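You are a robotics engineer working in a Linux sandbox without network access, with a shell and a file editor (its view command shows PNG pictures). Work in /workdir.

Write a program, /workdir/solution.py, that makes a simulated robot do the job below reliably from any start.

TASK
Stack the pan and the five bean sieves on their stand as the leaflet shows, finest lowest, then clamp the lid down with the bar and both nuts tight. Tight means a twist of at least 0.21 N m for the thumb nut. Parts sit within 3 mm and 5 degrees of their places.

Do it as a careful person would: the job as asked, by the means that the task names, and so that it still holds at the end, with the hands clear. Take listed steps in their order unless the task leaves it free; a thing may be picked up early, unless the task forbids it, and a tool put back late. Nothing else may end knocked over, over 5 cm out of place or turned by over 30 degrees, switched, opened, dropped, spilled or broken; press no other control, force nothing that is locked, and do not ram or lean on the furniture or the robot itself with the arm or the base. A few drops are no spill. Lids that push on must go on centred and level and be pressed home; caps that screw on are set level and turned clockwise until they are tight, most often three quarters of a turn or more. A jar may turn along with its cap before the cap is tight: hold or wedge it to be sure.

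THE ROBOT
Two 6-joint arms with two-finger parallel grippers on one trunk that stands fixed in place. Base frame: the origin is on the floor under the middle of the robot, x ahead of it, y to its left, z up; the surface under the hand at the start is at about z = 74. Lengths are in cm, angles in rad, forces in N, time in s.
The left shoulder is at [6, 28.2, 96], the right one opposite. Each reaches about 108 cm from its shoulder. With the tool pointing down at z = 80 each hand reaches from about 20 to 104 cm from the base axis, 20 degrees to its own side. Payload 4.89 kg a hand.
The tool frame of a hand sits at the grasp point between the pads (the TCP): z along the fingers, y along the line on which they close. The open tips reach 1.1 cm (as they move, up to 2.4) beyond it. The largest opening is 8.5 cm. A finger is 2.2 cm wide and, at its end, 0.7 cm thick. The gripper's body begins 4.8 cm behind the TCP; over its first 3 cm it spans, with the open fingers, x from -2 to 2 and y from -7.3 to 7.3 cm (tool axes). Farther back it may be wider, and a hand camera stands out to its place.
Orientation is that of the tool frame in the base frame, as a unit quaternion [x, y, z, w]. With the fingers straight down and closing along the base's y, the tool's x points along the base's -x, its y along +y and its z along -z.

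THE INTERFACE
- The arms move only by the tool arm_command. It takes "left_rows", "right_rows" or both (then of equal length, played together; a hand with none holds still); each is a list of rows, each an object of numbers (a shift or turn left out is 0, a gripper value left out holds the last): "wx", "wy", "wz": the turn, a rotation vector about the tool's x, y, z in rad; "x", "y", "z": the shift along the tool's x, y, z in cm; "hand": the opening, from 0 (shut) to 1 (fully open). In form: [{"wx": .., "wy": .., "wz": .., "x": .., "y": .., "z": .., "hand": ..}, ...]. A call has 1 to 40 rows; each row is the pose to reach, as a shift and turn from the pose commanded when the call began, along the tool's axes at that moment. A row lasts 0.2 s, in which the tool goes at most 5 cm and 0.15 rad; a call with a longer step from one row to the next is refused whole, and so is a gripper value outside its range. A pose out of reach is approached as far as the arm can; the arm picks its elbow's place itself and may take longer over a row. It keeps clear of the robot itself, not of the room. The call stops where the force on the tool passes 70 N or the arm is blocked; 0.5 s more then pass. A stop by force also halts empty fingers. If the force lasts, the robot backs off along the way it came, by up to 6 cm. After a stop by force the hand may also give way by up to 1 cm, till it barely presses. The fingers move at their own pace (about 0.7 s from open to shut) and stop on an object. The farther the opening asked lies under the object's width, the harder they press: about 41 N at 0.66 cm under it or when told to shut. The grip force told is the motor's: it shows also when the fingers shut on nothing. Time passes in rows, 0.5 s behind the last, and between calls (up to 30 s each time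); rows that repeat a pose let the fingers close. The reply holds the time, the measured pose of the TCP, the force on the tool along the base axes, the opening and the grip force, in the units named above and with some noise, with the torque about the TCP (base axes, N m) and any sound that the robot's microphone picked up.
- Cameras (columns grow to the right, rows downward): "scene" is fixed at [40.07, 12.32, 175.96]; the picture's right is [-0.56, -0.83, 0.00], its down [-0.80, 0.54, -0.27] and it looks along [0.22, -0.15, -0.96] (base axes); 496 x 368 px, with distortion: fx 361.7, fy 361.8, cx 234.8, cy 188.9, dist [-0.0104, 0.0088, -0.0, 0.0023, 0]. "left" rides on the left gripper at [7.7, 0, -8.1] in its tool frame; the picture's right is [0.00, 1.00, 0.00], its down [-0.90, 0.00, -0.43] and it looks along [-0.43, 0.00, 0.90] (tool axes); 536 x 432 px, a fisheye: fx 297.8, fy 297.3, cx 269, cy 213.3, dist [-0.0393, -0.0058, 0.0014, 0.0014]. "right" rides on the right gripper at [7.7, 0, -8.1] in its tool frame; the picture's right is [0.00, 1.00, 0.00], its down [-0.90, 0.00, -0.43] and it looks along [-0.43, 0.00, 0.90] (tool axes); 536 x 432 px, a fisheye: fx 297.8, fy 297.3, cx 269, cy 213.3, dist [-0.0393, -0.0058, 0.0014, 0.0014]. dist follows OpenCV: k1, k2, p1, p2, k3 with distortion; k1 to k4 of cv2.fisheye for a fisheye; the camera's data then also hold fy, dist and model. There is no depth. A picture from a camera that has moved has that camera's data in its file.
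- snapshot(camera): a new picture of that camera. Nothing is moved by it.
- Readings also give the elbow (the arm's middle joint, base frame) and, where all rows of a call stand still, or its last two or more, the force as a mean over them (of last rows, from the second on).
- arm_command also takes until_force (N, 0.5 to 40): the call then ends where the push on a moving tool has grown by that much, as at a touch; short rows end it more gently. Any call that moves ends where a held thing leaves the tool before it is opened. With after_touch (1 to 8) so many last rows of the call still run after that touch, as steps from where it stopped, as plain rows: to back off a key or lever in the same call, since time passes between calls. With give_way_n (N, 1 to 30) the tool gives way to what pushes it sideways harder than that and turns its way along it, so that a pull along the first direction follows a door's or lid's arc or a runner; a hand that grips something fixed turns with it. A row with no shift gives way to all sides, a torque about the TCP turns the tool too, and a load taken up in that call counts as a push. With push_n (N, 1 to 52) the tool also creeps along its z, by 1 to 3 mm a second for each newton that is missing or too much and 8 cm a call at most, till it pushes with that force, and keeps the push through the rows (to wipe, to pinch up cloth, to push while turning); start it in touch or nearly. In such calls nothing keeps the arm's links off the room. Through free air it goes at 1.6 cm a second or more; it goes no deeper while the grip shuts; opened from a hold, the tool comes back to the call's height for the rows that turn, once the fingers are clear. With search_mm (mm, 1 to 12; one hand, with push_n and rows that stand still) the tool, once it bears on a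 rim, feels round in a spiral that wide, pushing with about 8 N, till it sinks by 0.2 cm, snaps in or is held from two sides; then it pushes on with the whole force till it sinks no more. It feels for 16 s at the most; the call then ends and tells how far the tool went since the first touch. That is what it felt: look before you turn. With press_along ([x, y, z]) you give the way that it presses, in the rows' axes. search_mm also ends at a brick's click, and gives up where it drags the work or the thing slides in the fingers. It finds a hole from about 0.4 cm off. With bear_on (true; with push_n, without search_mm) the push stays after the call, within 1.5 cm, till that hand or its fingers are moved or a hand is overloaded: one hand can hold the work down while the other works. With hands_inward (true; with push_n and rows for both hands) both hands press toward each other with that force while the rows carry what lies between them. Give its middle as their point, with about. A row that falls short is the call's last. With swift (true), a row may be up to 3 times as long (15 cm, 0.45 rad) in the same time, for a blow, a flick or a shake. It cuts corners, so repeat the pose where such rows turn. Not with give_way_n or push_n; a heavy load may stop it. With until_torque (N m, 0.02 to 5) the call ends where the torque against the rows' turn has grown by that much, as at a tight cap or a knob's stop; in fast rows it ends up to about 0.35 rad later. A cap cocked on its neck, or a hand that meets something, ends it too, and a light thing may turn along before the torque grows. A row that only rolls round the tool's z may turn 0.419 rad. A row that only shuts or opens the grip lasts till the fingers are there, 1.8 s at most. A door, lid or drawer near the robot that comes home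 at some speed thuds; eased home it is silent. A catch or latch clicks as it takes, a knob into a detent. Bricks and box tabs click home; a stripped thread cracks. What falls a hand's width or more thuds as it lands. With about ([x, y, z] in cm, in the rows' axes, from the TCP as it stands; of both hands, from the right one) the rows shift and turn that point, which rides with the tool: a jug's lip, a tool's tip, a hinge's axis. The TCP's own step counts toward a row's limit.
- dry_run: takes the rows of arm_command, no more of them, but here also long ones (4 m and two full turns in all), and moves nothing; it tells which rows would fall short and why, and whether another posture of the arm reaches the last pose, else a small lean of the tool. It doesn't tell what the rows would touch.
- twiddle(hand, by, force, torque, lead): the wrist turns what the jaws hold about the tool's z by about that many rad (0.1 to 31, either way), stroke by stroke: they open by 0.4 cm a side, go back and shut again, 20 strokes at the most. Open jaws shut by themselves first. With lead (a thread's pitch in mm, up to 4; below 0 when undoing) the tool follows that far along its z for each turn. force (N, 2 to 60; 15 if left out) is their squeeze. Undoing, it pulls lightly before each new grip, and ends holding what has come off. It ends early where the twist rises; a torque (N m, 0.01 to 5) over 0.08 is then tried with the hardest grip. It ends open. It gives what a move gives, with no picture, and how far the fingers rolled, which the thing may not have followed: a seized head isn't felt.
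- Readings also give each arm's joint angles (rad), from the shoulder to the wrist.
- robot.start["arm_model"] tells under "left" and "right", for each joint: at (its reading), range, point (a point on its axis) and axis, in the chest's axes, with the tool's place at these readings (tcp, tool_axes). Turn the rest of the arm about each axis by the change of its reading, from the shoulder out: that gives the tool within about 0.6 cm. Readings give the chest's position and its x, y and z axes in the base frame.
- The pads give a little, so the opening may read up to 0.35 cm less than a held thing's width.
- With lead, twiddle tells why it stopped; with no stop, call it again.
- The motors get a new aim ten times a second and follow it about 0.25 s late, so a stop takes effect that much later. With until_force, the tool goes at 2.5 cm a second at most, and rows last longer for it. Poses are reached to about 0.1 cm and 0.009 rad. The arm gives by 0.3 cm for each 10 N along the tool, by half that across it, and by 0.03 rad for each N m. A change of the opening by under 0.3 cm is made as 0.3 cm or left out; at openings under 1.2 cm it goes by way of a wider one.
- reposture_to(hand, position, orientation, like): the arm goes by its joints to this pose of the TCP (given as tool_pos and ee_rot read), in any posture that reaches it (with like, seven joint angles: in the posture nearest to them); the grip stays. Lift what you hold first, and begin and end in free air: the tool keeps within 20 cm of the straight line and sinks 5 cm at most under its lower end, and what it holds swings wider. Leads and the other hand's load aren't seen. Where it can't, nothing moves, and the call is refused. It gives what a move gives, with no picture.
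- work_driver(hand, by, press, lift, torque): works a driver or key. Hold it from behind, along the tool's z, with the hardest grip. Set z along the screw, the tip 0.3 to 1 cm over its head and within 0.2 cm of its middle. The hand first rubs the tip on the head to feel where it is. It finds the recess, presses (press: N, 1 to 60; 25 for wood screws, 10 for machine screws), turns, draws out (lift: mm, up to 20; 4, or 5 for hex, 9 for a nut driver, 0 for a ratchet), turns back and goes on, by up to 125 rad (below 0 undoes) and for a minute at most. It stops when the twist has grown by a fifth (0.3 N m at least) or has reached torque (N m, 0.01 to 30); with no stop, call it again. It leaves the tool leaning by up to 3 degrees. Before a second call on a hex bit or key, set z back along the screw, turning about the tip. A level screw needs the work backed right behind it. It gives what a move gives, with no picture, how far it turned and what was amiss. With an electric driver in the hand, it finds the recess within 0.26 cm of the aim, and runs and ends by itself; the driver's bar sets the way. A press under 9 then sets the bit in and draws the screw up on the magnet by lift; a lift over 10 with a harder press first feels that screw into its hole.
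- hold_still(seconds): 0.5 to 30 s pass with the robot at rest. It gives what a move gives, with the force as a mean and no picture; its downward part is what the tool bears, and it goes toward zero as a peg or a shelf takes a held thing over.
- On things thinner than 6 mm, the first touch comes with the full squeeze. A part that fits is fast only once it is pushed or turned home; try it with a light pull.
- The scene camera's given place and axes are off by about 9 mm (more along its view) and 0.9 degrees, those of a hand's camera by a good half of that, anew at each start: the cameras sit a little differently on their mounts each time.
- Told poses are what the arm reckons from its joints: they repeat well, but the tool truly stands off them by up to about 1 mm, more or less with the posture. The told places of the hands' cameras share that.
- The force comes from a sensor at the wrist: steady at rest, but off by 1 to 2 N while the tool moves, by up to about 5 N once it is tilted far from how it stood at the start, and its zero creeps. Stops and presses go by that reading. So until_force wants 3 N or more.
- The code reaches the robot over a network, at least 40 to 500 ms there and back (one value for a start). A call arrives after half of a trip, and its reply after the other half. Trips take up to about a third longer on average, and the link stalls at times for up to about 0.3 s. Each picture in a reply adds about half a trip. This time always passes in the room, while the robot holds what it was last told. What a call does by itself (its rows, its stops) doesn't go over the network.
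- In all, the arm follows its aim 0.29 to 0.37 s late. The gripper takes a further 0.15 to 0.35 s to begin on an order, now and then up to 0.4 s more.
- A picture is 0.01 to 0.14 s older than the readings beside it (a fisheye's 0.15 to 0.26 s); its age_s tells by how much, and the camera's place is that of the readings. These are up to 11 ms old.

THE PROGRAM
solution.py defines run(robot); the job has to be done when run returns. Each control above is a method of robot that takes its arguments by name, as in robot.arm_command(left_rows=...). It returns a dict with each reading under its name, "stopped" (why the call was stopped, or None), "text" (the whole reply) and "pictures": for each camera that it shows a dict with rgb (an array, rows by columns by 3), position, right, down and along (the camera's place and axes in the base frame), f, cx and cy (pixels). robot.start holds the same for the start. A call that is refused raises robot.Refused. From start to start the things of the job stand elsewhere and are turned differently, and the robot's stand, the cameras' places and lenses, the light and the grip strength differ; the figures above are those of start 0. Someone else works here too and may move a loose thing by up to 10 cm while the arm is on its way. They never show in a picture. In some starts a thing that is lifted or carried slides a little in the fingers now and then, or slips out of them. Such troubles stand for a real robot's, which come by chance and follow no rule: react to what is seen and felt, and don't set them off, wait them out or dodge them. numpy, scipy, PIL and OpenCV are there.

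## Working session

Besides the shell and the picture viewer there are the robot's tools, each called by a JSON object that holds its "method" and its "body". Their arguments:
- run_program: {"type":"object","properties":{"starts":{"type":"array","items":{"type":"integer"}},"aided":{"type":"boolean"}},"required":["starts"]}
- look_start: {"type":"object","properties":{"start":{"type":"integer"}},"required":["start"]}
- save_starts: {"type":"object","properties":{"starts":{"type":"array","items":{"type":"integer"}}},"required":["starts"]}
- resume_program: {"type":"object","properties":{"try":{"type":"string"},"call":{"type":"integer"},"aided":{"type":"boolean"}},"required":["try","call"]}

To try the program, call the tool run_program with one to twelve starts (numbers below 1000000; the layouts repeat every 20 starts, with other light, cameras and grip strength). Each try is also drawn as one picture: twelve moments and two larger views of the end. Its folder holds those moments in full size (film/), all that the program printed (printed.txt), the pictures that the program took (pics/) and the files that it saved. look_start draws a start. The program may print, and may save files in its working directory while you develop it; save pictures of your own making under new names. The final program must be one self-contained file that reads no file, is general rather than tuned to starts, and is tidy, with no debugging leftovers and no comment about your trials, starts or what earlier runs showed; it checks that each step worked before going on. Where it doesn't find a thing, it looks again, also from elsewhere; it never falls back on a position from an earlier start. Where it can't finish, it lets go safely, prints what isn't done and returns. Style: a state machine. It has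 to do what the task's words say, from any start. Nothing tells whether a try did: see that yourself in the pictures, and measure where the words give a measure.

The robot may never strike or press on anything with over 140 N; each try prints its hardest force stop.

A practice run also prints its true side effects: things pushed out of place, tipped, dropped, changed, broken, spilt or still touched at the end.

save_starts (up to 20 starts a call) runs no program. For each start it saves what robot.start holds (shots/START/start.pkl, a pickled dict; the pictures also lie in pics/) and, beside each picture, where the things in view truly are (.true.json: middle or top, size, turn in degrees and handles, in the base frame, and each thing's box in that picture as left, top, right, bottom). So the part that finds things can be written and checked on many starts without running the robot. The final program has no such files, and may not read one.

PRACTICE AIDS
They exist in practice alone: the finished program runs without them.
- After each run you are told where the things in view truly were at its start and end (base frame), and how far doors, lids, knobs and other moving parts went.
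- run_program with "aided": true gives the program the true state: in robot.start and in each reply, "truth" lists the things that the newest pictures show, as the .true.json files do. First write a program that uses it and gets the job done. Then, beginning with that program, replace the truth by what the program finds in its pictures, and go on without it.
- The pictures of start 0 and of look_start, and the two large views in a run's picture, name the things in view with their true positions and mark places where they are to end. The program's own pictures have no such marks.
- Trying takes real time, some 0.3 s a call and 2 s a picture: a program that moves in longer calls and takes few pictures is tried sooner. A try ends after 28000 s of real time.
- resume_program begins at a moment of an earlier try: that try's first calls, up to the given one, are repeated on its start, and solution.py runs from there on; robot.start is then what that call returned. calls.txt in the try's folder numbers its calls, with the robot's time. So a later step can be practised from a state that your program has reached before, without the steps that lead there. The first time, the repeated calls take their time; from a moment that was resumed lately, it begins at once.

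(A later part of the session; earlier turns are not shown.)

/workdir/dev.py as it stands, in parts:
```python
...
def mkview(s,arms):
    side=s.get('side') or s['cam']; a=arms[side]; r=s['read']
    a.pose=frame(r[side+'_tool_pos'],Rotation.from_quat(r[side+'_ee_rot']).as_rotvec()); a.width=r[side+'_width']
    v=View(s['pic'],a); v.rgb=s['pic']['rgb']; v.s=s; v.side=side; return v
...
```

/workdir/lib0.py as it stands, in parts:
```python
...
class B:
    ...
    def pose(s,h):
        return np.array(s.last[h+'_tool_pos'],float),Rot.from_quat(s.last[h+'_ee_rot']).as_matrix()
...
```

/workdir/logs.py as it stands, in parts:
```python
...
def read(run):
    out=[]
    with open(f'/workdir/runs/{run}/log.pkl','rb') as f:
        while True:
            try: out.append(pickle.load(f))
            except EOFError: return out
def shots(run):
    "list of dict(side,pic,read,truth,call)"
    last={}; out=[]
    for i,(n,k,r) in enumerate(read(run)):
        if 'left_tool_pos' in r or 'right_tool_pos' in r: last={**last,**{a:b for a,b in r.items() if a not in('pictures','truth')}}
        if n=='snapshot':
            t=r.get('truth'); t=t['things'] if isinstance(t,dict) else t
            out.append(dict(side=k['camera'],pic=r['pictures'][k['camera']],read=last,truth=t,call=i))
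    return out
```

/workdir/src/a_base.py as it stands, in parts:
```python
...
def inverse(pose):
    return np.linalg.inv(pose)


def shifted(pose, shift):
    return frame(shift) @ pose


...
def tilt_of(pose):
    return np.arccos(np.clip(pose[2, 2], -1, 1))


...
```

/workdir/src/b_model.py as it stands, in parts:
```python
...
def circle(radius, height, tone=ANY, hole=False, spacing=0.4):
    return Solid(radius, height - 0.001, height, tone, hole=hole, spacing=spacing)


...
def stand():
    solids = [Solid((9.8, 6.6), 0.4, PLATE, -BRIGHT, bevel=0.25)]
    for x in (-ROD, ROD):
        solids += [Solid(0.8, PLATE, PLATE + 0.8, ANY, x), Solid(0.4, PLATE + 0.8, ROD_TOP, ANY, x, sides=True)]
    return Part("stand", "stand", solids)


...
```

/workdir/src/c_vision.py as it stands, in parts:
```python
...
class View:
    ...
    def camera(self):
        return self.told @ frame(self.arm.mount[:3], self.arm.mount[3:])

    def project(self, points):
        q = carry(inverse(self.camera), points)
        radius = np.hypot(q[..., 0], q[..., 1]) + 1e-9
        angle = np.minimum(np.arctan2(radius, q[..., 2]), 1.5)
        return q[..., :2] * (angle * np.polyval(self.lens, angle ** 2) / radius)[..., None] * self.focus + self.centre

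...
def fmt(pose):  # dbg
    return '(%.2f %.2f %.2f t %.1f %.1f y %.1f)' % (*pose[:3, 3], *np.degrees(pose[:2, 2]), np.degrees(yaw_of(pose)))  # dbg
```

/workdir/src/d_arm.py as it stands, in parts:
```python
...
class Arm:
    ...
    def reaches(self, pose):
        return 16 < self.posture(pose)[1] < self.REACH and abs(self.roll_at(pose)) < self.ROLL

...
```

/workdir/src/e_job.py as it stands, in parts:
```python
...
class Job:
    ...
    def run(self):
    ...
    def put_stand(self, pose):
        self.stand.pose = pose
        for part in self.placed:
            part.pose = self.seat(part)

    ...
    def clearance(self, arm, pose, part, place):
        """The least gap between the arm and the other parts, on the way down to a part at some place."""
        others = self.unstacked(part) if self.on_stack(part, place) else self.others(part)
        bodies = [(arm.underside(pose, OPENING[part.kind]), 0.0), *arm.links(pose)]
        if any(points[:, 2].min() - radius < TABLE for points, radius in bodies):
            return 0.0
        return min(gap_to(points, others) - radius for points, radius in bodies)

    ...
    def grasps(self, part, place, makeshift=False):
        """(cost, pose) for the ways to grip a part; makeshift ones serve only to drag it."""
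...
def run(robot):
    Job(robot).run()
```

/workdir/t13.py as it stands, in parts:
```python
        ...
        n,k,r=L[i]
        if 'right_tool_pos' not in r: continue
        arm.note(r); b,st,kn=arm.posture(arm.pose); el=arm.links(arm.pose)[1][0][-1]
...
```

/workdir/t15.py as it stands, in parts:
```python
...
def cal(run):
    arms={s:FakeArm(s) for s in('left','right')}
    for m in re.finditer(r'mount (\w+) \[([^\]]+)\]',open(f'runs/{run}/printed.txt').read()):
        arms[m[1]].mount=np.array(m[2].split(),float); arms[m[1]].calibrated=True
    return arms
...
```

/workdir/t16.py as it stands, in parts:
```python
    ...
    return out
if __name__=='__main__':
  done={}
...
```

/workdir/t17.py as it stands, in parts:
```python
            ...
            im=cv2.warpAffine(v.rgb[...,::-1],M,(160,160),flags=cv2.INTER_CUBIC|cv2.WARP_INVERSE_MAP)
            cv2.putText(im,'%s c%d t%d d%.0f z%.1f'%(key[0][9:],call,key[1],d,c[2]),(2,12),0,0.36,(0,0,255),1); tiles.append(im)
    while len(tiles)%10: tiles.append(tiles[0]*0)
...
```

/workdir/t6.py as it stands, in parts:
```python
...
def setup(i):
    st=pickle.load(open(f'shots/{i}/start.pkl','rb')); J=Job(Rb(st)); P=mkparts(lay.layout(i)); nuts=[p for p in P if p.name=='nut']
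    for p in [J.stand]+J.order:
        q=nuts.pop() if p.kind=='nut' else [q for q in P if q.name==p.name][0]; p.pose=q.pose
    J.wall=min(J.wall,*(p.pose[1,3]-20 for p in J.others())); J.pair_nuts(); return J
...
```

```bash
cd /workdir; for s in 1023 1024 1026 1027 1029 1030 1034 1039; do echo "--- $s"; grep -E "DROP|TRUTH|^[a-z][a-z ]*: |stopped in.*(70|blocked|passed)" runs/020_start$s/printed.txt | grep -v dropped | sed -E 's/ t 0.0 0.0 y [-0-9.]+//g; s/stand \(.*//; s/74.00//' | cut -c1-150 | uniq -c | paste -sd' ' | sed -E 's/ +1 DROP/\nDROP/g; s/  +/ /g' | cut -c1-330; done
```

```text
--- 1023

DROP pan from (77.33 -23.50 ) row 9 at [ 68.2 -17. 103.5] 1 TRUTH [([74.0, -21.8, 75.8], 0)]
DROP yellow from (77.69 19.99 ) row 11 at [ 66.2 5.4 103.5] 1 TRUTH [([73.1, 10.6, 77.9], 29)] 5 yellow: it does not stay where it is seen
DROP orange from (78.77 6.46 ) row 9 at [ 69.1 3.1 103.5] 1 TRUTH [([77.3, 6.2, 75.8], 0)]
DROP lid from (78.71 -9.49 ) row 7 at [ 78.2 -9.4 103.5] 1 TRUTH [([78.4, -9.7, 75.7], 0)] 1 lid: the right arm stopped: stopped in row 6 (right hand): the held thing left the tool; the commanded pose is now the measured one
DROP bar from (47.65 -5.68 ) row 9 at [ 51.8 -5.8 103.5] 1 TRUTH [([48.3, -5.3, 74.6], 0)]
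DROP first nut from (59.55 -21.46 ) row 10 at [ 61.6 -12.2 103.5] 1 TRUTH [([54.1, -58.2, 74.8], 180), ([64.6, -28.6, 74.8], 0)] 6 first nut: no hand can get at it
--- 1024

DROP pan from (70.48 -23.99 ) row 10 at [ 63.8 -10.9 103.5] 1 TRUTH [([68.7, -18.8, 75.8], 0)]
DROP green from (73.54 -41.35 ) row 11 at [ 66.1 -25.4 103.5] 1 TRUTH [([69.2, -29.4, 75.8], 0)]
DROP red from (38.13 11.21 ) row 10 at [ 43.1 4.3 103.5] 1 TRUTH [([38.8, 5.5, 75.8], 0)]
DROP lid from (78.61 -9.41 ) row 8 at [ 75.2 -7.4 103.5] 1 TRUTH [([79.9, -9.1, 75.7], 0)]
DROP bar from (42.60 -10.26 ) row 8 at [ 44.9 -9.2 103.5] 1 TRUTH [([42.3, -10.5, 74.6], 0)]
DROP first nut from (60.50 -20.55 ) row 10 at [ 61.6 -12.5 103.5] 1 TRUTH [([53.9, -31.0, 74.8], 0), ([55.7, -26.8, 74.8], 180)] 1 first nut: the right arm stopped: stopped in row 4 (right hand): the held thing left the tool; the commanded pose is now the measured one 1 first nut: the fingers did not close on it 1 first nut: the
DROP first nut from (47.28 -12.02 ) row 10 at [ 53.2 -5.5 103.5] 1 TRUTH [([53.9, -31.0, 74.8], 0), ([57.5, -27.4, 74.8], 180)] 5 first nut: it does not stay where it is seen
--- 1026

DROP pan from (83.04 -23.45 ) row 8 at [ 75.9 -17.9 103.5] 1 TRUTH [([79.5, -20.8, 75.8], 0)]
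DROP blue from (64.71 25.05 ) row 11 at [ 62.2 8.5 103.5] 1 TRUTH [([62.6, 18.6, 77.9], 29)]
DROP red from (63.96 11.83 ) row 8 at [ 61.1 5.3 103.5] 1 TRUTH [([61.3, 9.6, 76.4], 7)]
DROP lid from (83.47 -9.66 ) row 7 at [ 82.7 -9.4 103.5] 1 TRUTH [([83.6, -9.5, 75.7], 0)]
DROP bar from (48.97 -3.08 ) row 11 at [ 54.7 -3.7 103.5] 1 TRUTH [([52.1, -3.4, 74.6], 0)]
DROP first nut from (59.60 -31.23 ) row 4 at [ 59.6 -31.1 92. ] 1 TRUTH [([59.5, -31.0, 74.8], 0), ([59.5, -38.9, 74.8], 0)]
DROP first nut from (59.52 -31.12 ) row 9 at [ 61. -26.2 103.5] 1 TRUTH [([60.0, -30.8, 74.8], 0), ([59.5, -38.9, 74.8], 0)]
DROP second nut from (59.41 -38.98 ) row 8 at [ 60. -37.4 103.5] 1 TRUTH [([69.5, 2.6, 96.7], 0), ([68.1, -45.9, 74.8], 180)] 5 second nut: it does not stay where it is seen
--- 1027

DROP pan from (69.24 -46.20 ) row 9 at [ 65.3 -37.9 103.5] 1 TRUTH [([68.1, -40.0, 75.8], 0)]
DROP blue from (58.92 3.49 ) row 8 at [ 53.8 -1.1 103.5] 1 TRUTH [([54.8, 1.3, 75.8], 0)]
DROP orange from (72.39 -6.83 ) row 8 at [ 73.8 -12.1 103.5] 1 TRUTH [([74.3, -8.5, 75.8], 0)]
DROP lid from (72.59 -22.44 ) row 7 at [ 71.9 -22.4 103.5] 1 TRUTH [([71.9, -22.3, 75.7], 0)]
DROP bar from (42.05 -22.02 ) row 5 at [ 42. -22.1 95.7] 1 TRUTH [([41.9, -22.1, 74.6], 0)]
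DROP first nut from (47.66 -6.49 ) row 7 at [ 47.6 -6.4 102.6] 1 TRUTH [([47.6, -6.3, 74.8], 0), ([45.5, -36.6, 74.8], 0)]
DROP first nut from (47.67 -6.31 ) row 7 at [ 47.6 -6.3 102.6] 1 TRUTH [([47.7, -6.2, 74.8], 0), ([45.5, -36.6, 74.8], 0)] 1 [360 t=682.5 stopped in row 10 (left hand): the force on the tool passed its limit at 70 N (the reading] 1 first nut: the left arm stopped: stopped in row 10 (left hand): the force on the tool passed its l
DROP second nut from (45.54 -36.62 ) row 8 at [ 47. -35.8 103.5] 1 TRUTH [([57.9, -13.8, 96.7], 0), ([42.2, -15.8, 74.8], 0)] 6 second nut: no hand can get at it
--- 1029

DROP pan from (82.36 -22.84 ) row 9 at [ 72.9 -15.8 103.5] 1 TRUTH [([77.2, -19.8, 76.4], 7)] 1 pan: it does not stay where it is seen
DROP yellow from (76.84 22.14 ) row 11 at [ 68.4 7.4 103.5] 1 TRUTH [([69.8, 10.0, 77.7], 25)]
DROP red from (61.62 12.85 ) row 8 at [ 59.6 5.3 103.5] 1 TRUTH [([59.1, 10.6, 75.8], 0)]
DROP lid from (83.54 -9.59 ) row 7 at [ 82.6 -9.4 103.5] 1 TRUTH [([83.3, -9.7, 75.7], 0)]
DROP bar from (50.90 -5.58 ) row 9 at [ 56.1 -3.5 103.5] 1 TRUTH [([51.4, -5.5, 74.6], 0)]
DROP first nut from (58.56 -7.49 ) row 8 at [ 59.8 -6.4 103.5] 1 TRUTH [([70.9, -18.6, 74.8], 0), ([58.4, -4.2, 74.8], 0)]
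DROP first nut from (55.89 -2.84 ) row 8 at [ 57.3 -2.3 103.5] 1 TRUTH [([70.9, -18.6, 74.8], 0), ([52.4, 17.7, 74.8], 180)]
DROP second nut from (65.95 -21.76 ) row 6 at [ 66. -21.7 99.6] 1 TRUTH [([65.8, -21.7, 74.8], 0), ([69.5, 2.6, 96.7], 0)]
DROP second nut from (65.81 -21.75 ) row 6 at [ 65.8 -21.8 99.5] 1 TRUTH [([61.5, -16.8, 74.8], 180), ([69.5, 2.6, 96.7], 0)]
--- 1030

DROP pan from (72.62 -40.09 ) row 8 at [ 73.8 -32.8 103.5] 1 TRUTH [([75.4, -35.7, 75.8], 0)]
DROP green from (55.85 -42.85 ) row 11 at [ 59.3 -25.5 103.5] 1 TRUTH [([60.7, -30.0, 76.8], 13)]
DROP orange from (77.97 -0.32 ) row 9 at [ 71.6 1.5 103.5] 1 TRUTH [([75.2, 6.0, 75.8], 0)] 1 red: the left arm stopped: stopped in row 8 (left hand): the held thing left the tool; the commanded pose is now the measured one 6 red: it does not stay where it is seen
--- 1034

DROP pan from (63.25 -44.58 ) row 9 at [ 58.3 -33.9 103.5] 1 TRUTH [([59.9, -38.9, 75.8], 0)]
DROP blue from (43.36 7.57 ) row 9 at [ 42.1 1.6 103.5] 1 TRUTH [([38.4, 3.9, 75.8], 0)]
DROP yellow from (67.99 18.72 ) row 12 at [ 58.5 -0.8 103.5] 1 TRUTH [([62.6, 6.5, 77.5], 23)] 1 red: the fingers did not close on it
DROP lid from (73.53 -14.51 ) row 7 at [ 73.3 -14.5 103.5] 1 TRUTH [([73.7, -14.6, 75.7], 0)] 1 bar: no hand can get at it
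DROP bar from (44.38 -15.79 ) row 8 at [ 46.4 -15.6 103.5] 1 TRUTH [([44.6, -15.6, 74.6], 0)]
DROP first nut from (58.71 1.71 ) row 6 at [58.7 1.7 98.5] 1 TRUTH [([52.8, -31.3, 74.8], 0), ([58.5, 1.8, 74.8], 0)]
DROP first nut from (58.54 1.96 ) row 6 at [58.5 2. 98.6] 1 TRUTH [([52.8, -31.3, 74.8], 0), ([58.3, 2.0, 74.8], 0)]
DROP second nut from (52.88 -31.32 ) row 7 at [ 52.9 -31.3 102.2] 1 TRUTH [([52.9, -31.3, 74.8], 0), ([59.8, -6.3, 96.7], 0)]
DROP second nut from (52.99 -31.29 ) row 7 at [ 53. -31.3 102.2] 1 TRUTH [([51.5, -26.2, 74.8], 0), ([59.8, -6.3, 96.7], 0)]
--- 1039

DROP pan from (72.52 -26.25 ) row 9 at [ 65.2 -17.4 103.5] 1 TRUTH [([71.7, -24.9, 75.8], 0)]
DROP blue from (50.78 25.44 ) row 12 at [ 53.5 7.7 103.5] 1 TRUTH [([58.1, 12.1, 77.5], 23)]
DROP orange from (78.29 6.05 ) row 9 at [ 77.6 4.6 103.5] 1 TRUTH [([80.3, 9.3, 75.8], 0)]
DROP lid from (78.51 -9.41 ) row 7 at [ 77.7 -9.2 103.5] 1 TRUTH [([78.5, -9.2, 75.7], 0)]
DROP bar from (47.25 -5.48 ) row 7 at [ 47.2 -5.5 101.9] 1 TRUTH [([47.1, -5.6, 74.6], 0)]
DROP first nut from (52.85 -19.34 ) row 9 at [ 55.2 -14.9 103.5] 1 TRUTH [([52.7, -18.9, 74.8], 0), ([44.5, -17.5, 74.8], 0)]
DROP first nut from (52.80 -18.81 ) row 8 at [ 53.5 -17.5 103.5] 1 TRUTH [([52.4, -18.8, 74.8], 0), ([44.5, -17.5, 74.8], 0)]
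DROP second nut from (44.55 -17.32 ) row 8 at [ 47.5 -16.6 103.5] 1 TRUTH [([64.5, 2.6, 96.7], 0), ([45.6, -11.2, 74.8], 0)]
DROP second nut from (45.64 -11.05 ) row 9 at [ 51.1 -11.5 103.5] 1 TRUTH [([64.5, 2.6, 96.7], 0), ([52.1, -21.4, 74.8], 180)] 5 second nut: it does not stay where it is seen
```

```bash
cd /workdir && grep -n -B22 -A22 "passed its limit" runs/020_start1027/printed.txt | grep -v "way up" | cut -c1-230 | head -70; echo ......; grep -n -B12 -A16 "red: the fingers did not" runs/020_start1034/printed.txt | cut -c1-200; echo ......; grep -n -B8 -A16 "bar: no hand" runs/020_start1034/printed.txt | cut -c1-200
```

```text
298-      find first nut 0.87 (47.67 -6.31 74.00 t 0.0 0.0 y 0.0)
299-      grasp right (47.67 -6.31 76.80 t 0.0 0.0 y -165.0) cost 6.1 moved 0.09 gap 2.54 lift False
300-== take first nut right t 635.9 call 338
301-      grip 2.94 [ 0.07 -0.57  0.26] (47.73 -6.35 76.85 t 0.1 0.1 y -164.9)
302-== lift first nut right t 643.6 call 341
304-      in hand first nut (-0.04 0.07 2.85 t -0.1 0.1 y -164.9) 0.99 | loose (0.00 0.09 2.77 t 0.9 -0.7 y -164.9) 0.99 
305-== _sight first nut right t 647.4 call 344
306-DROP first nut from (47.67 -6.31 74.00 t 0.0 0.0 y 0.0) row 7 at [ 47.6  -6.3 102.6] stand (58.17 -21.40 74.00 t 0.0 0.0 y 91.7)
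307-TRUTH [([47.7, -6.2, 74.8], 0), ([45.5, -36.6, 74.8], 0)]
308-first nut: dropped
309-== recover first nut right t 657.6 call 349
310-== locate first nut right t 660.7 call 351
313-      find first nut 0.40 None
316-      find first nut 0.49 (99.47 -1.37 75.60 t 0.0 0.0 y 180.0)
317-== approach first nut right t 670.0 call 357
318:   [360 t=682.5 stopped in row 10 (left hand): the force on the tool passed its limit at 70 N (the reading]
319:first nut: the left arm stopped: stopped in row 10 (left hand): the force on the tool passed its limit at 70 N (the readings are from after the stop); the commanded pose is now the measured one
320-== recover first nut left t 682.5 call 360
321-== locate first nut left t 686.6 call 363
324-      find first nut 0.50 (93.28 -6.78 75.46 t 57.3 -1.8 y -1.8)
325-== approach first nut right t 697.0 call 367
326-first nut: no hand can get at it
327-== recover first nut right t 697.0 call 367
328-== locate first nut right t 703.4 call 369
331-      find first nut 0.40 None
334-      find first nut 0.80 (47.74 -6.21 74.00 t 0.0 0.0 y 0.0)
335-== approach first nut right t 712.1 call 375
337-      find first nut 0.89 (47.80 -6.18 74.00 t 0.0 0.0 y 0.0)
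338-      grasp right (47.80 -6.18 76.80 t 0.0 0.0 y -165.0) cost 6.1 moved 0.06 gap 2.42 lift False
339-== take first nut right t 718.5 call 378
340-      grip 2.88 [-0.13 -0.18  0.18] (47.76 -6.20 76.84 t -0.3 -0.2 y -164.8)
341-== lift first nut right t 726.0 call 381
......
171-      in hand orange (0.12 5.11 3.76 t -0.3 -0.1 y 104.8) 0.95 | loose (0.13 5.07 3.70 t -0.2 0.2 y 104.8) 0.96 
172-   [200 t=348.3 stopped in row 10 (left hand): the force on the tool changed by as much as was asked; the ]
173-      touched True short -0.01 [-0.05  0.  ] [-0.1  0.3 -0.1]
174-== inspect orange left t 348.3 call 200
175-      stand (59.76 -13.68 74.00 t 0.0 0.0 y 89.2) 0.8369098712446352
176-      seated orange (0.07 -0.03 -0.03 t 0.2 0.2 y -0.0) 0.8552631578947368
177-== accept orange left t 352.7 call 204
178-== approach orange left t 352.7 call 204
179-      find red 0.90 (37.38 -11.63 74.00 t 0.0 0.0 y 0.0)
180-      grasp left (32.38 -12.97 77.80 t 0.0 0.0 y 105.0) cost 3.8 moved 0.19 gap 12.30 lift False
181-== take red left t 357.7 call 207
182-      grip 0.0 [-0.07  0.15  0.06] (32.36 -13.03 77.78 t -0.3 0.2 y 105.1)
183:red: the fingers did not close on it
184-== recover red left t 363.9 call 210
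185-== locate red left t 368.9 call 213
186-        propped 0.88 (40.77 -6.20 74.07 t -0.1 -0.2 y -0.0) 1.00 1.00
187-        propped 0.21 (91.90 -13.59 76.33 t -14.9 -16.0 y -2.1) 0.43 0.27
188-      find red 0.80 (40.79 -6.19 74.00 t 0.0 0.0 y 0.0)
189-== approach red right t 376.7 call 217
190-        propped 0.77 (40.77 -6.18 74.01 t -0.5 -0.4 y -0.0) 0.87 0.94
191-        propped 0.42 (49.63 -1.27 73.98 t 0.7 0.4 y -0.0) 0.49 0.15
192-      find red 0.85 (40.76 -6.19 74.00 t 0.0 0.0 y 0.0)
193-      grasp right (35.76 -4.85 77.80 t 0.0 0.0 y -105.0) cost 3.1 moved 0.03 gap 9.81 lift False
194-== take red right t 383.8 call 220
195-      grip 0.4 [ 0.47 -0.6   0.68] (35.73 -4.82 77.77 t 0.1 -0.2 y -105.4)
196-== lift red right t 390.9 call 223
197-      in hand red (0.02 -5.18 3.78 t 0.1 -0.2 y -105.4) 0.95 | loose (0.01 -5.14 3.66 t 0.4 0.0 y -105.4) 0.99 
198-== _sight red right t 394.1 call 226
199-      in hand red (-0.02 -5.16 3.78 t 0.1 -0.1 y -105.4) 0.95 | loose (-0.03 -5.14 3.72 t 0.2 0.1 y -105.4) 0.95 
......
243-      in hand lid (-0.08 -0.02 4.09 t 0.1 0.2 y -135.2) 0.91 | loose (-0.08 -0.03 4.02 t 0.2 0.3 y -135.2) 0.97 
244-   [276 t=469.2 stopped in row 10 (right hand): the force on the tool changed by as much as was asked; the]
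245-      touched True short 0.03 [0.01 0.03] [ 0.8 -0.1  0.4]
246-== inspect lid right t 469.2 call 276
247-      stand (59.76 -13.93 74.00 t 0.0 0.0 y 89.3) 0.9240506329113924
248-      seated lid (0.05 -0.02 0.08 t 0.0 0.1 y -0.0) 0.8703703703703703
249-== accept lid right t 473.4 call 280
250-== approach lid right t 473.4 call 280
251:bar: no hand can get at it
252-== recover bar right t 473.4 call 280
253-== locate bar right t 476.9 call 282
254-      stand (59.80 -13.91 74.00 t 0.0 0.0 y 89.2) 0.9148936170212766
255-      seated bar (0.31 0.16 0.01 t -0.0 0.1 y 0.8) 0.061068702290076333
256-      on stack bar (-1.36 -1.72 0.70 t 1.1 5.8 y 0.0) 0.26666666666666666
257-      find bar 0.95 (49.59 -12.84 74.00 t 0.0 0.0 y 90.3)
258-== approach bar right t 483.5 call 288
259-      find bar 0.82 (49.53 -12.81 74.00 t 0.0 0.0 y 90.2)
260-      grasp right (49.51 -5.81 77.00 t 0.0 0.0 y -89.8) cost 21.4 moved 0.06 gap 0.30 drag_clear (44.36 -8.84 77.00 t 0.0 0.0 y -89.7)
261-== take bar right t 495.9 call 291
262-      grip 3.41 [ 0.37 -0.17  0.69] (49.51 -5.81 76.94 t 0.2 0.1 y -89.4)
263-== drag_clear bar right t 502.5 call 294
264-== approach bar right t 507.4 call 296
265-      find bar 0.94 (44.38 -15.79 74.00 t 0.0 0.0 y 89.8)
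266-      grasp right (44.38 -15.79 76.60 t 0.0 0.0 y -90.2) cost 3.8 moved 0.05 gap 3.13 lift False
267-== take bar right t 512.2 call 299
```

```bash
cd /workdir && cat > t22.py <<'EOF'
from t16 import *
# usage: run what lastN [scale]
def crops(run,what,lo,hi,span=3,size=200,n=5,dmax=60):
    arms=cal(run); out=[]
    for s in shots(run):
        if s['side']=='scene' or not lo<=s['call']<=hi: continue
        v=mkview(s,arms)
        for t in s['truth']:
            c=np.array(t['centre']); d=np.linalg.norm(c-v.camera[:3,3])
            if what(t) and d<dmax and len(out)<n:
                u=v.project(c[None])[0]; r=span*298/d
                M=np.array([[2*r/size,0,u[0]-r],[0,2*r/size,u[1]-r]])
                im=cv2.warpAffine(v.rgb[...,::-1],M,(size,size),flags=cv2.INTER_CUBIC|cv2.WARP_INVERSE_MAP)
                cv2.putText(im,'%s c%d t%d d%.0f'%(run[9:],s['call'],t['tilt'],d),(2,12),0,0.42,(0,0,255),1); out.append(im)
    return out+[np.zeros((size,size,3),np.uint8)]*(n-len(out))
if __name__=='__main__':
    side=lambda t:'nut' in t['name'] and t['tilt']>20
    rows=[crops('020_start1024',side,600,700,n=7),crops('020_start1026',side,550,700,n=7),crops('020_start1039',side,550,700,n=7),
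      crops('020_start1030',lambda t:'red' in t['name'],400,500,span=8,n=7),crops('020_start1027',lambda t:'nut' in t['name'] and t['centre'][2]<80,480,600,n=7)]
    cv2.imwrite('v/a.png',np.vstack([np.hstack(r) for r in rows]))
EOF
python3 t22.py
```

```text
(no output)
```

View /workdir/v/a.png

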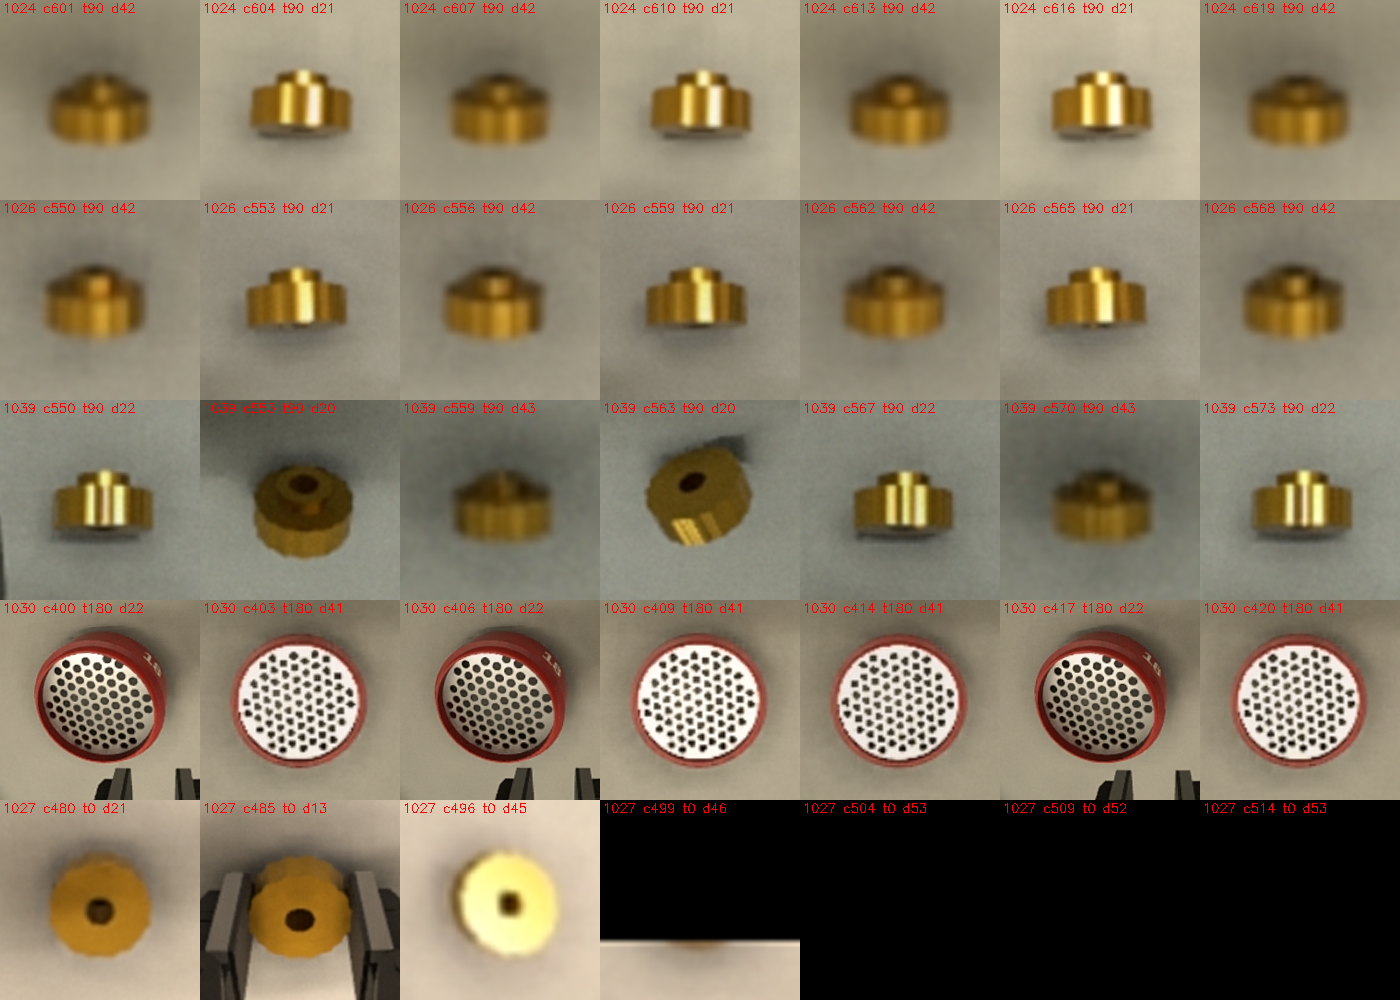

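```bash
cd /workdir && sed -n 309,318p runs/020_start1027/printed.txt | cut -c1-160; grep -n "second nut: dropped" -A12 runs/020_start1027/printed.txt | cut -c1-160; grep -n "find bar\|mount " runs/020_start1034/printed.txt | head; python3 - <<'EOF'
from t16 import *
run='020_start1027'; L=read(run); arms=cal(run)
for i in range(357,361):
    n,k,r=L[i]; print(i,n,list(k),r.get('left_tool_pos'),r.get('left_ee_rot'),r.get('left_wrist_force'),r.get('left_elbow'),r.get('right_tool_pos'))
S=[s for s in shots(run) if s['call'] in (354,357,496,499)]
ims=[]
for s in S:
    v=mkview(s,arms); im=v.rgb[...,::-1].copy()
    for p in ((99.47,-1.37,75),(94.2,-5.5,75)):
        u=v.project(np.array([p]))[0]; cv2.circle(im,tuple(u.astype(int)),14,(255,0,255),1)
    cv2.putText(im,'c%d'%s['call'],(5,20),0,.6,(0,0,255),2); ims.append(im)
while len(ims)<4: ims.append(ims[0]*0)
cv2.imwrite('v/a.png',np.vstack([np.hstack(ims[:2]),np.hstack(ims[2:])]))
EOF
```

```text
== recover first nut right t 657.6 call 349
== locate first nut right t 660.7 call 351
        way up (95.68 -36.02 74.00 t 0.0 0.0 y -87.2) 0.89 -7 -0 0 1 5 5 7 -1 -7 -6 -7 1 -1 10 11 -0 4 4
        way up (93.75 -21.06 74.00 t 0.0 0.0 y 68.6) 1.00 3 10 6 10 16 20 9 2 3 8 9 11 1 7 9 14 4 6
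      find first nut 0.40 None
        way up (99.47 -1.37 74.00 t 0.0 0.0 y 0.0) 1.00 19 26 22 18 18 16 6 8 11 19 20 17 10 9 5 14 20 19
        way up (56.96 -39.80 74.00 t 0.0 0.0 y 24.1) 0.27 -8 -11 -4 -4 -5 -4 -10 -10 -8 -11 -4 -4 -6 -4 -10 -12 -10 -14
      find first nut 0.49 (99.47 -1.37 75.60 t 0.0 0.0 y 180.0)
== approach first nut right t 670.0 call 357
   [360 t=682.5 stopped in row 10 (left hand): the force on the tool passed its limit at 70 N (the reading]
425:second nut: dropped
426-== recover second nut right t 899.9 call 491
427-== locate second nut right t 903.0 call 493
428-        way up (89.24 -36.77 74.00 t 0.0 0.0 y 23.6) 1.00 -6 -12 -10 -4 -6 -5 -12 -13 -13 -13 -12 -13 -13 -13 -8 -7 -7 -8
429-        way up (85.36 -36.51 74.00 t 0.0 0.0 y 0.0) 1.00 -1 -10 -8 -6 -2 -1 -13 -13 -13 -7 -13 -13 -13 -13 -8 -8 -10 -8
430-      find second nut 0.40 None
431-        way up (99.32 -1.98 74.00 t 0.0 0.0 y -44.0) 1.00 20 18 16 20 18 12 6 4 12 15 15 14 12 10 9 16 26 16
432-        way up (56.79 -42.16 74.00 t 0.0 0.0 y 21.9) 0.31 -10 -12 -9 -4 -4 -10 -10 -9 -9 -8 -5 -4 -4 -4 -14 -12 -11 -8
433-      find second nut 0.49 (98.60 -1.28 75.46 t 41.2 -39.8 y -44.0)
434-== approach second nut right t 911.7 call 499
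435-second nut: no hand can get at it
436-== recover second nut right t 911.7 call 499
437-== locate second nut right t 918.5 call 501
9:      find bar 0.79 (50.02 -12.08 74.00 t 0.0 0.0 y 89.8)
10:      mount left [ 0.2886 -0.3214 -1.1253 -0.0031  0.0019 -0.0091] ['stand', 'blue', 'green', 'yellow', 'orange', 'red', 'bar'] (59.75 -13.67 74.00 t 0.0 0.0 y 89.2)
18:      find bar 0.90 (50.39 -13.62 74.00 t 0.0 0.0 y 90.1)
19:      mount right [ 0.1418  0.7943  0.7737 -0.0014  0.0086  0.0011] ['stand', 'blue', 'green', 'yellow', 'orange', 'red', 'bar'] (59.77 -13.91 74.00 t 0.0 0.0 y 89.3)
257:      find bar 0.95 (49.59 -12.84 74.00 t 0.0 0.0 y 90.3)
259:      find bar 0.82 (49.53 -12.81 74.00 t 0.0 0.0 y 90.2)
265:      find bar 0.94 (44.38 -15.79 74.00 t 0.0 0.0 y 89.8)
280:      find bar 0.80 (44.70 -15.60 74.00 t 0.0 0.0 y 94.9)
282:      find bar 0.95 (44.63 -15.63 74.00 t 0.0 0.0 y 94.9)
357 snapshot ['camera'] None None None None None
358 arm_command ['right_rows'] [39.94, 46.02, 107.97] [-0.001, 1.0, -0.001, 0.001] [-1.5, -0.3, -1.4] [-8.98, 32.51, 134.6] [40.14, -46.18, 107.91]
359 arm_command ['left_rows'] [77.18, 17.47, 104.99] [-0.596, 0.737, -0.313, -0.049] [-1.8, -0.5, 0.8] [23.5, 41.69, 134.67] [40.16, -46.18, 107.93]
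360 arm_command ['left_rows'] [96.57, 2.76, 101.18] [0.755, -0.452, 0.413, 0.233] [-6.5, 1.4, 0.1] [42.5, 37.6, 117.3] [40.16, -46.18, 107.94]
```

View /workdir/v/a.png

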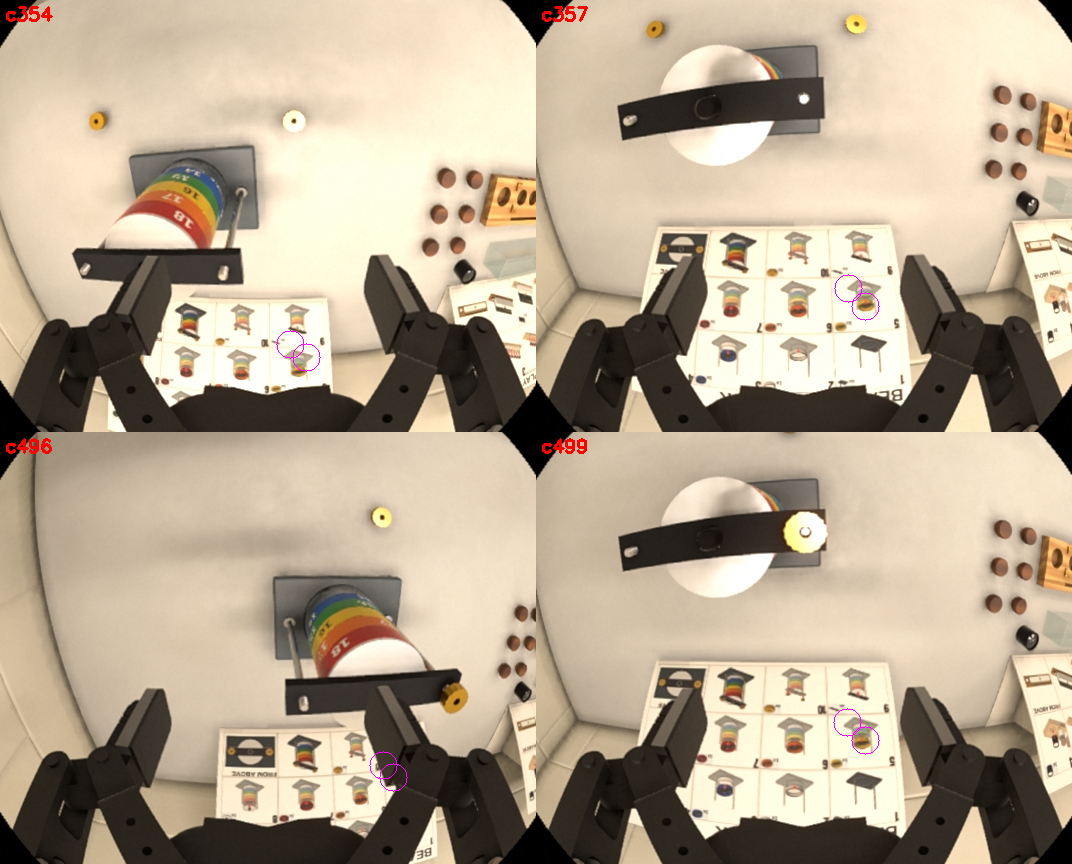

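View /workdir/runs/020_start1027/film.png

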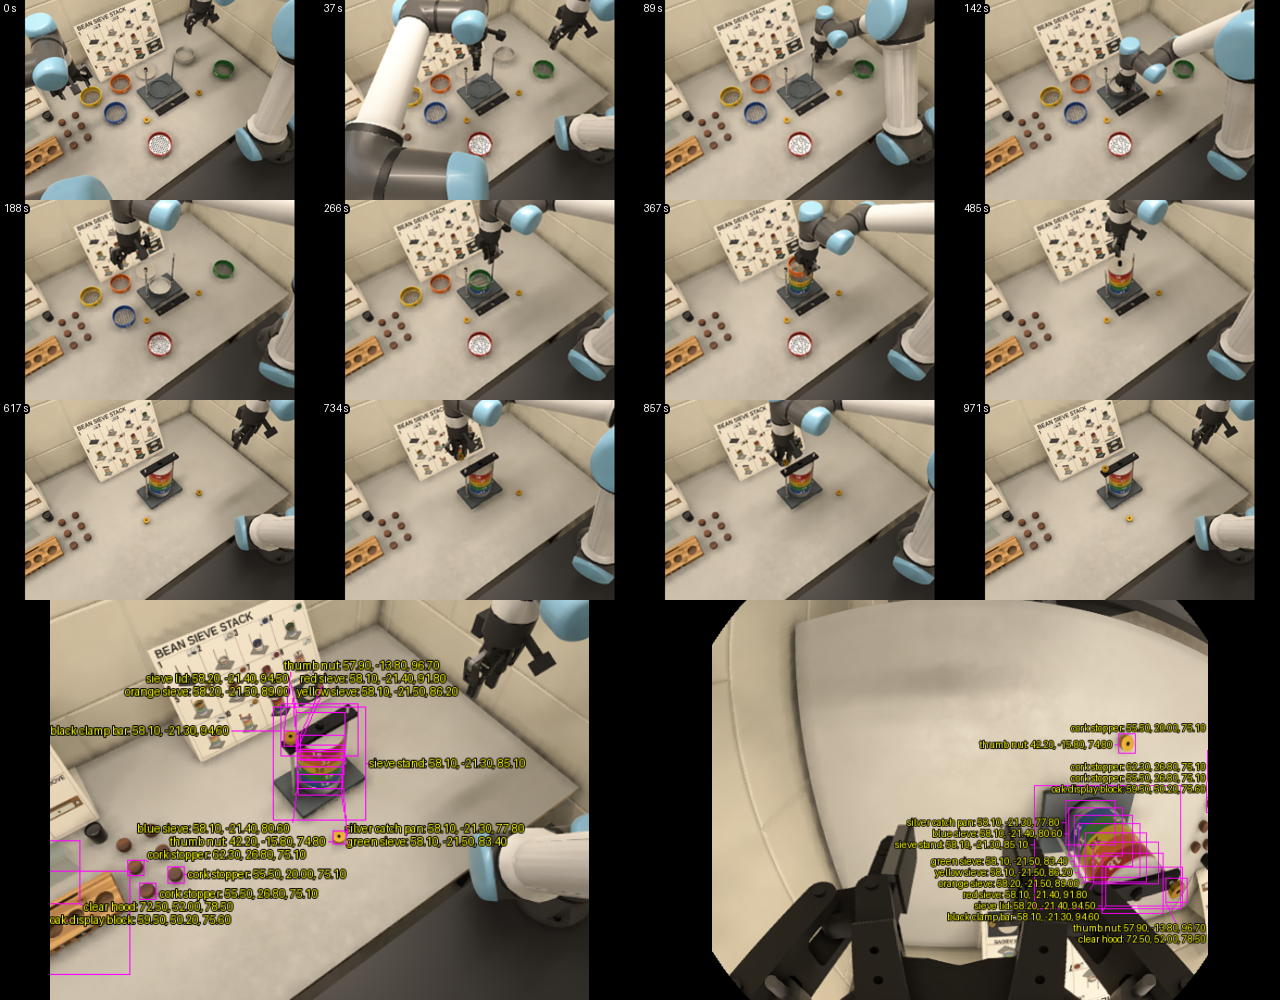

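```bash
cd /workdir && cat > t23.py <<'EOF'
from t6 import *
for i in (1,7,14,18,0):
    J=setup(i); J.placed=list(J.layers); J.put_stand(J.stand.pose); p=J.bar; true=p.pose
    loc=inverse(J.stand.pose)@true; way=J.stand.pose[:3,1]*-np.sign(loc[1,3])
    print(i,'bar in stand frame',fmt(loc),'nuts',[fmt(inverse(J.stand.pose)@n.pose)[:14] for n in J.nuts])
    for d in (-.2,0,.1,.2,.3,.5):
        p.pose=shifted(true,d*way); best=[]
        for a in J.arms:
            for extra,g in J.grasps(p,p.pose,True):
                if a.reaches(g): best.append((round(J.clearance(a,g,p,p.pose),2),a.side[0],round((inverse(p.pose)@g)[0,3],1),round(np.pi-tilt_of(g),1)))
        print('   nearer by',d,sorted(best)[::-1][:4])
EOF
python3 t23.py
```

```text
1 bar in stand frame (1.88 -10.37 0.00 t 0.0 0.0 y 1.0) nuts ['(3.39 -22.14 0', '(21.19 18.17 0']
   nearer by -0.2 [(np.float64(0.46), 'r', np.float64(-7.6), np.float64(0.3)), (np.float64(0.46), 'r', np.float64(-7.6), np.float64(0.3)), (np.float64(0.46), 'l', np.float64(-7.6), np.float64(0.3)), (np.float64(0.46), 'l', np.float64(-7.6), np.float64(0.3))]
   nearer by 0 [(np.float64(0.27), 'r', np.float64(7.0), np.float64(0.0)), (np.float64(0.27), 'r', np.float64(7.0), np.float64(0.0)), (np.float64(0.27), 'r', np.float64(-7.6), np.float64(0.3)), (np.float64(0.27), 'r', np.float64(-7.6), np.float64(0.3))]
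   nearer by 0.1 [(np.float64(0.27), 'r', np.float64(7.0), np.float64(0.0)), (np.float64(0.27), 'r', np.float64(7.0), np.float64(0.0)), (np.float64(0.27), 'l', np.float64(7.0), np.float64(0.0)), (np.float64(0.27), 'l', np.float64(7.0), np.float64(0.0))]
   nearer by 0.2 [(np.float64(0.27), 'r', np.float64(7.0), np.float64(0.0)), (np.float64(0.27), 'r', np.float64(7.0), np.float64(0.0)), (np.float64(0.27), 'l', np.float64(7.0), np.float64(0.0)), (np.float64(0.27), 'l', np.float64(7.0), np.float64(0.0))]
   nearer by 0.3 [(np.float64(0.27), 'r', np.float64(7.0), np.float64(0.0)), (np.float64(0.27), 'r', np.float64(7.0), np.float64(0.0)), (np.float64(0.27), 'l', np.float64(7.0), np.float64(0.0)), (np.float64(0.27), 'l', np.float64(7.0), np.float64(0.0))]
   nearer by 0.5 [(np.float64(0.27), 'r', np.float64(7.0), np.float64(0.0)), (np.float64(0.27), 'r', np.float64(7.0), np.float64(0.0)), (np.float64(0.27), 'l', np.float64(7.0), np.float64(0.0)), (np.float64(0.27), 'l', np.float64(7.0), np.float64(0.0))]
7 bar in stand frame (0.25 -10.11 0.00 t 0.0 0.0 y -2.0) nuts ['(-15.16 -9.98 ', '(14.75 -13.12 ']
   nearer by -0.2 [(np.float64(0.38), 'r', np.float64(7.0), np.float64(0.0)), (np.float64(0.38), 'r', np.float64(7.0), np.float64(0.0)), (np.float64(0.35), 'r', np.float64(8.1), np.float64(0.6)), (np.float64(0.35), 'r', np.float64(8.1), np.float64(0.6))]
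   nearer by 0 [(np.float64(0.28), 'r', np.float64(7.0), np.float64(0.0)), (np.float64(0.28), 'r', np.float64(7.0), np.float64(0.0)), (np.float64(0.16), 'r', np.float64(7.6), np.float64(0.3)), (np.float64(0.16), 'r', np.float64(7.6), np.float64(0.3))]
   nearer by 0.1 [(np.float64(0.27), 'r', np.float64(7.0), np.float64(0.0)), (np.float64(0.27), 'r', np.float64(7.0), np.float64(0.0)), (np.float64(0.07), 'r', np.float64(7.6), np.float64(0.3)), (np.float64(0.07), 'r', np.float64(7.6), np.float64(0.3))]
   nearer by 0.2 [(np.float64(0.27), 'r', np.float64(7.0), np.float64(0.0)), (np.float64(0.27), 'r', np.float64(7.0), np.float64(0.0)), (np.float64(-0.03), 'r', np.float64(7.6), np.float64(0.3)), (np.float64(-0.03), 'r', np.float64(7.6), np.float64(0.3))]
   nearer by 0.3 [(np.float64(0.27), 'r', np.float64(7.0), np.float64(0.0)), (np.float64(0.27), 'r', np.float64(7.0), np.float64(0.0)), (np.float64(-0.09), 'r', np.float64(-7.0), np.float64(0.0)), (np.float64(-0.09), 'r', np.float64(-7.0), np.float64(0.0))]
   nearer by 0.5 [(np.float64(0.27), 'r', np.float64(7.0), np.float64(0.0)), (np.float64(0.27), 'r', np.float64(7.0), np.float64(0.0)), (np.float64(-0.18), 'r', np.float64(7.6), np.float64(0.3)), (np.float64(-0.18), 'r', np.float64(7.6), np.float64(0.3))]
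14 bar in stand frame (-0.92 -10.22 0.00 t 0.0 0.0 y 1.0) nuts ['(-15.38 -1.27 ', '(17.52 -6.60 0']
   nearer by -0.2 [(np.float64(0.38), 'r', np.float64(-7.0), np.float64(0.0)), (np.float64(0.38), 'r', np.float64(-7.0), np.float64(0.0)), (np.float64(0.38), 'l', np.float64(-7.0), np.float64(0.0)), (np.float64(0.38), 'l', np.float64(-7.0), np.float64(0.0))]
   nearer by 0 [(np.float64(0.28), 'r', np.float64(-7.0), np.float64(0.0)), (np.float64(0.28), 'r', np.float64(-7.0), np.float64(0.0)), (np.float64(0.28), 'l', np.float64(-7.0), np.float64(0.0)), (np.float64(0.28), 'l', np.float64(-7.0), np.float64(0.0))]
   nearer by 0.1 [(np.float64(0.27), 'r', np.float64(-7.0), np.float64(0.0)), (np.float64(0.27), 'r', np.float64(-7.0), np.float64(0.0)), (np.float64(0.27), 'l', np.float64(-7.0), np.float64(0.0)), (np.float64(0.27), 'l', np.float64(-7.0), np.float64(0.0))]
   nearer by 0.2 [(np.float64(0.27), 'r', np.float64(-7.0), np.float64(0.0)), (np.float64(0.27), 'r', np.float64(-7.0), np.float64(0.0)), (np.float64(0.27), 'l', np.float64(-7.0), np.float64(0.0)), (np.float64(0.27), 'l', np.float64(-7.0), np.float64(0.0))]
   nearer by 0.3 [(np.float64(0.27), 'r', np.float64(-7.0), np.float64(0.0)), (np.float64(0.27), 'r', np.float64(-7.0), np.float64(0.0)), (np.float64(0.27), 'l', np.float64(-7.0), np.float64(0.0)), (np.float64(0.27), 'l', np.float64(-7.0), np.float64(0.0))]
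   nearer by 0.5 [(np.float64(0.27), 'r', np.float64(-7.0), np.float64(0.0)), (np.float64(0.27), 'r', np.float64(-7.0), np.float64(0.0)), (np.float64(0.27), 'l', np.float64(-7.0), np.float64(0.0)), (np.float64(0.27), 'l', np.float64(-7.0), np.float64(0.0))]
18 bar in stand frame (4.24 -10.19 0.00 t 0.0 0.0 y 3.0) nuts ['(14.13 -0.16 0', '(12.62 -17.16 ']
   nearer by -0.2 [(np.float64(0.7), 'r', np.float64(8.1), np.float64(0.6)), (np.float64(0.7), 'r', np.float64(8.1), np.float64(0.6)), (np.float64(0.67), 'r', np.float64(7.6), np.float64(0.3)), (np.float64(0.67), 'r', np.float64(7.6), np.float64(0.3))]
   nearer by 0 [(np.float64(0.53), 'r', np.float64(8.1), np.float64(0.6)), (np.float64(0.53), 'r', np.float64(8.1), np.float64(0.6)), (np.float64(0.48), 'r', np.float64(7.6), np.float64(0.3)), (np.float64(0.48), 'r', np.float64(7.6), np.float64(0.3))]
   nearer by 0.1 [(np.float64(0.45), 'r', np.float64(8.1), np.float64(0.6)), (np.float64(0.45), 'r', np.float64(8.1), np.float64(0.6)), (np.float64(0.39), 'r', np.float64(7.6), np.float64(0.3)), (np.float64(0.39), 'r', np.float64(7.6), np.float64(0.3))]
   nearer by 0.2 [(np.float64(0.38), 'r', np.float64(8.1), np.float64(0.6)), (np.float64(0.38), 'r', np.float64(8.1), np.float64(0.6)), (np.float64(0.31), 'r', np.float64(7.6), np.float64(0.3)), (np.float64(0.31), 'r', np.float64(7.6), np.float64(0.3))]
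   nearer by 0.3 [(np.float64(0.33), 'r', np.float64(8.1), np.float64(0.6)), (np.float64(0.33), 'r', np.float64(8.1), np.float64(0.6)), (np.float64(0.24), 'r', np.float64(7.6), np.float64(0.3)), (np.float64(0.24), 'r', np.float64(7.6), np.float64(0.3))]
   nearer by 0.5 [(np.float64(0.3), 'r', np.float64(8.1), np.float64(0.6)), (np.float64(0.3), 'r', np.float64(8.1), np.float64(0.6)), (np.float64(0.19), 'r', np.float64(7.6), np.float64(0.3)), (np.float64(0.19), 'r', np.float64(7.6), np.float64(0.3))]
0 bar in stand frame (5.28 -11.06 0.00 t 0.0 0.0 y 5.0) nuts ['(-8.67 -16.45 ', '(14.49 -26.55 ']
   nearer by -0.2 [(np.float64(1.79), 'r', np.float64(8.1), np.float64(0.6)), (np.float64(1.79), 'r', np.float64(8.1), np.float64(0.6)), (np.float64(1.46), 'r', np.float64(7.6), np.float64(0.3)), (np.float64(1.46), 'r', np.float64(7.6), np.float64(0.3))]
   nearer by 0 [(np.float64(1.65), 'r', np.float64(8.1), np.float64(0.6)), (np.float64(1.65), 'r', np.float64(8.1), np.float64(0.6)), (np.float64(1.4), 'r', np.float64(7.6), np.float64(0.3)), (np.float64(1.4), 'r', np.float64(7.6), np.float64(0.3))]
   nearer by 0.1 [(np.float64(1.58), 'r', np.float64(8.1), np.float64(0.6)), (np.float64(1.58), 'r', np.float64(8.1), np.float64(0.6)), (np.float64(1.39), 'r', np.float64(7.6), np.float64(0.3)), (np.float64(1.39), 'r', np.float64(7.6), np.float64(0.3))]
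   nearer by 0.2 [(np.float64(1.52), 'r', np.float64(8.1), np.float64(0.6)), (np.float64(1.52), 'r', np.float64(8.1), np.float64(0.6)), (np.float64(1.38), 'r', np.float64(7.6), np.float64(0.3)), (np.float64(1.38), 'r', np.float64(7.6), np.float64(0.3))]
   nearer by 0.3 [(np.float64(1.47), 'r', np.float64(8.1), np.float64(0.6)), (np.float64(1.47), 'r', np.float64(8.1), np.float64(0.6)), (np.float64(1.37), 'r', np.float64(7.6), np.float64(0.3)), (np.float64(1.37), 'r', np.float64(7.6), np.float64(0.3))]
   nearer by 0.5 [(np.float64(1.37), 'r', np.float64(8.1), np.float64(0.6)), (np.float64(1.37), 'r', np.float64(8.1), np.float64(0.6)), (np.float64(1.28), 'r', np.float64(7.6), np.float64(0.3)), (np.float64(1.28), 'r', np.float64(7.6), np.float64(0.3))]
```

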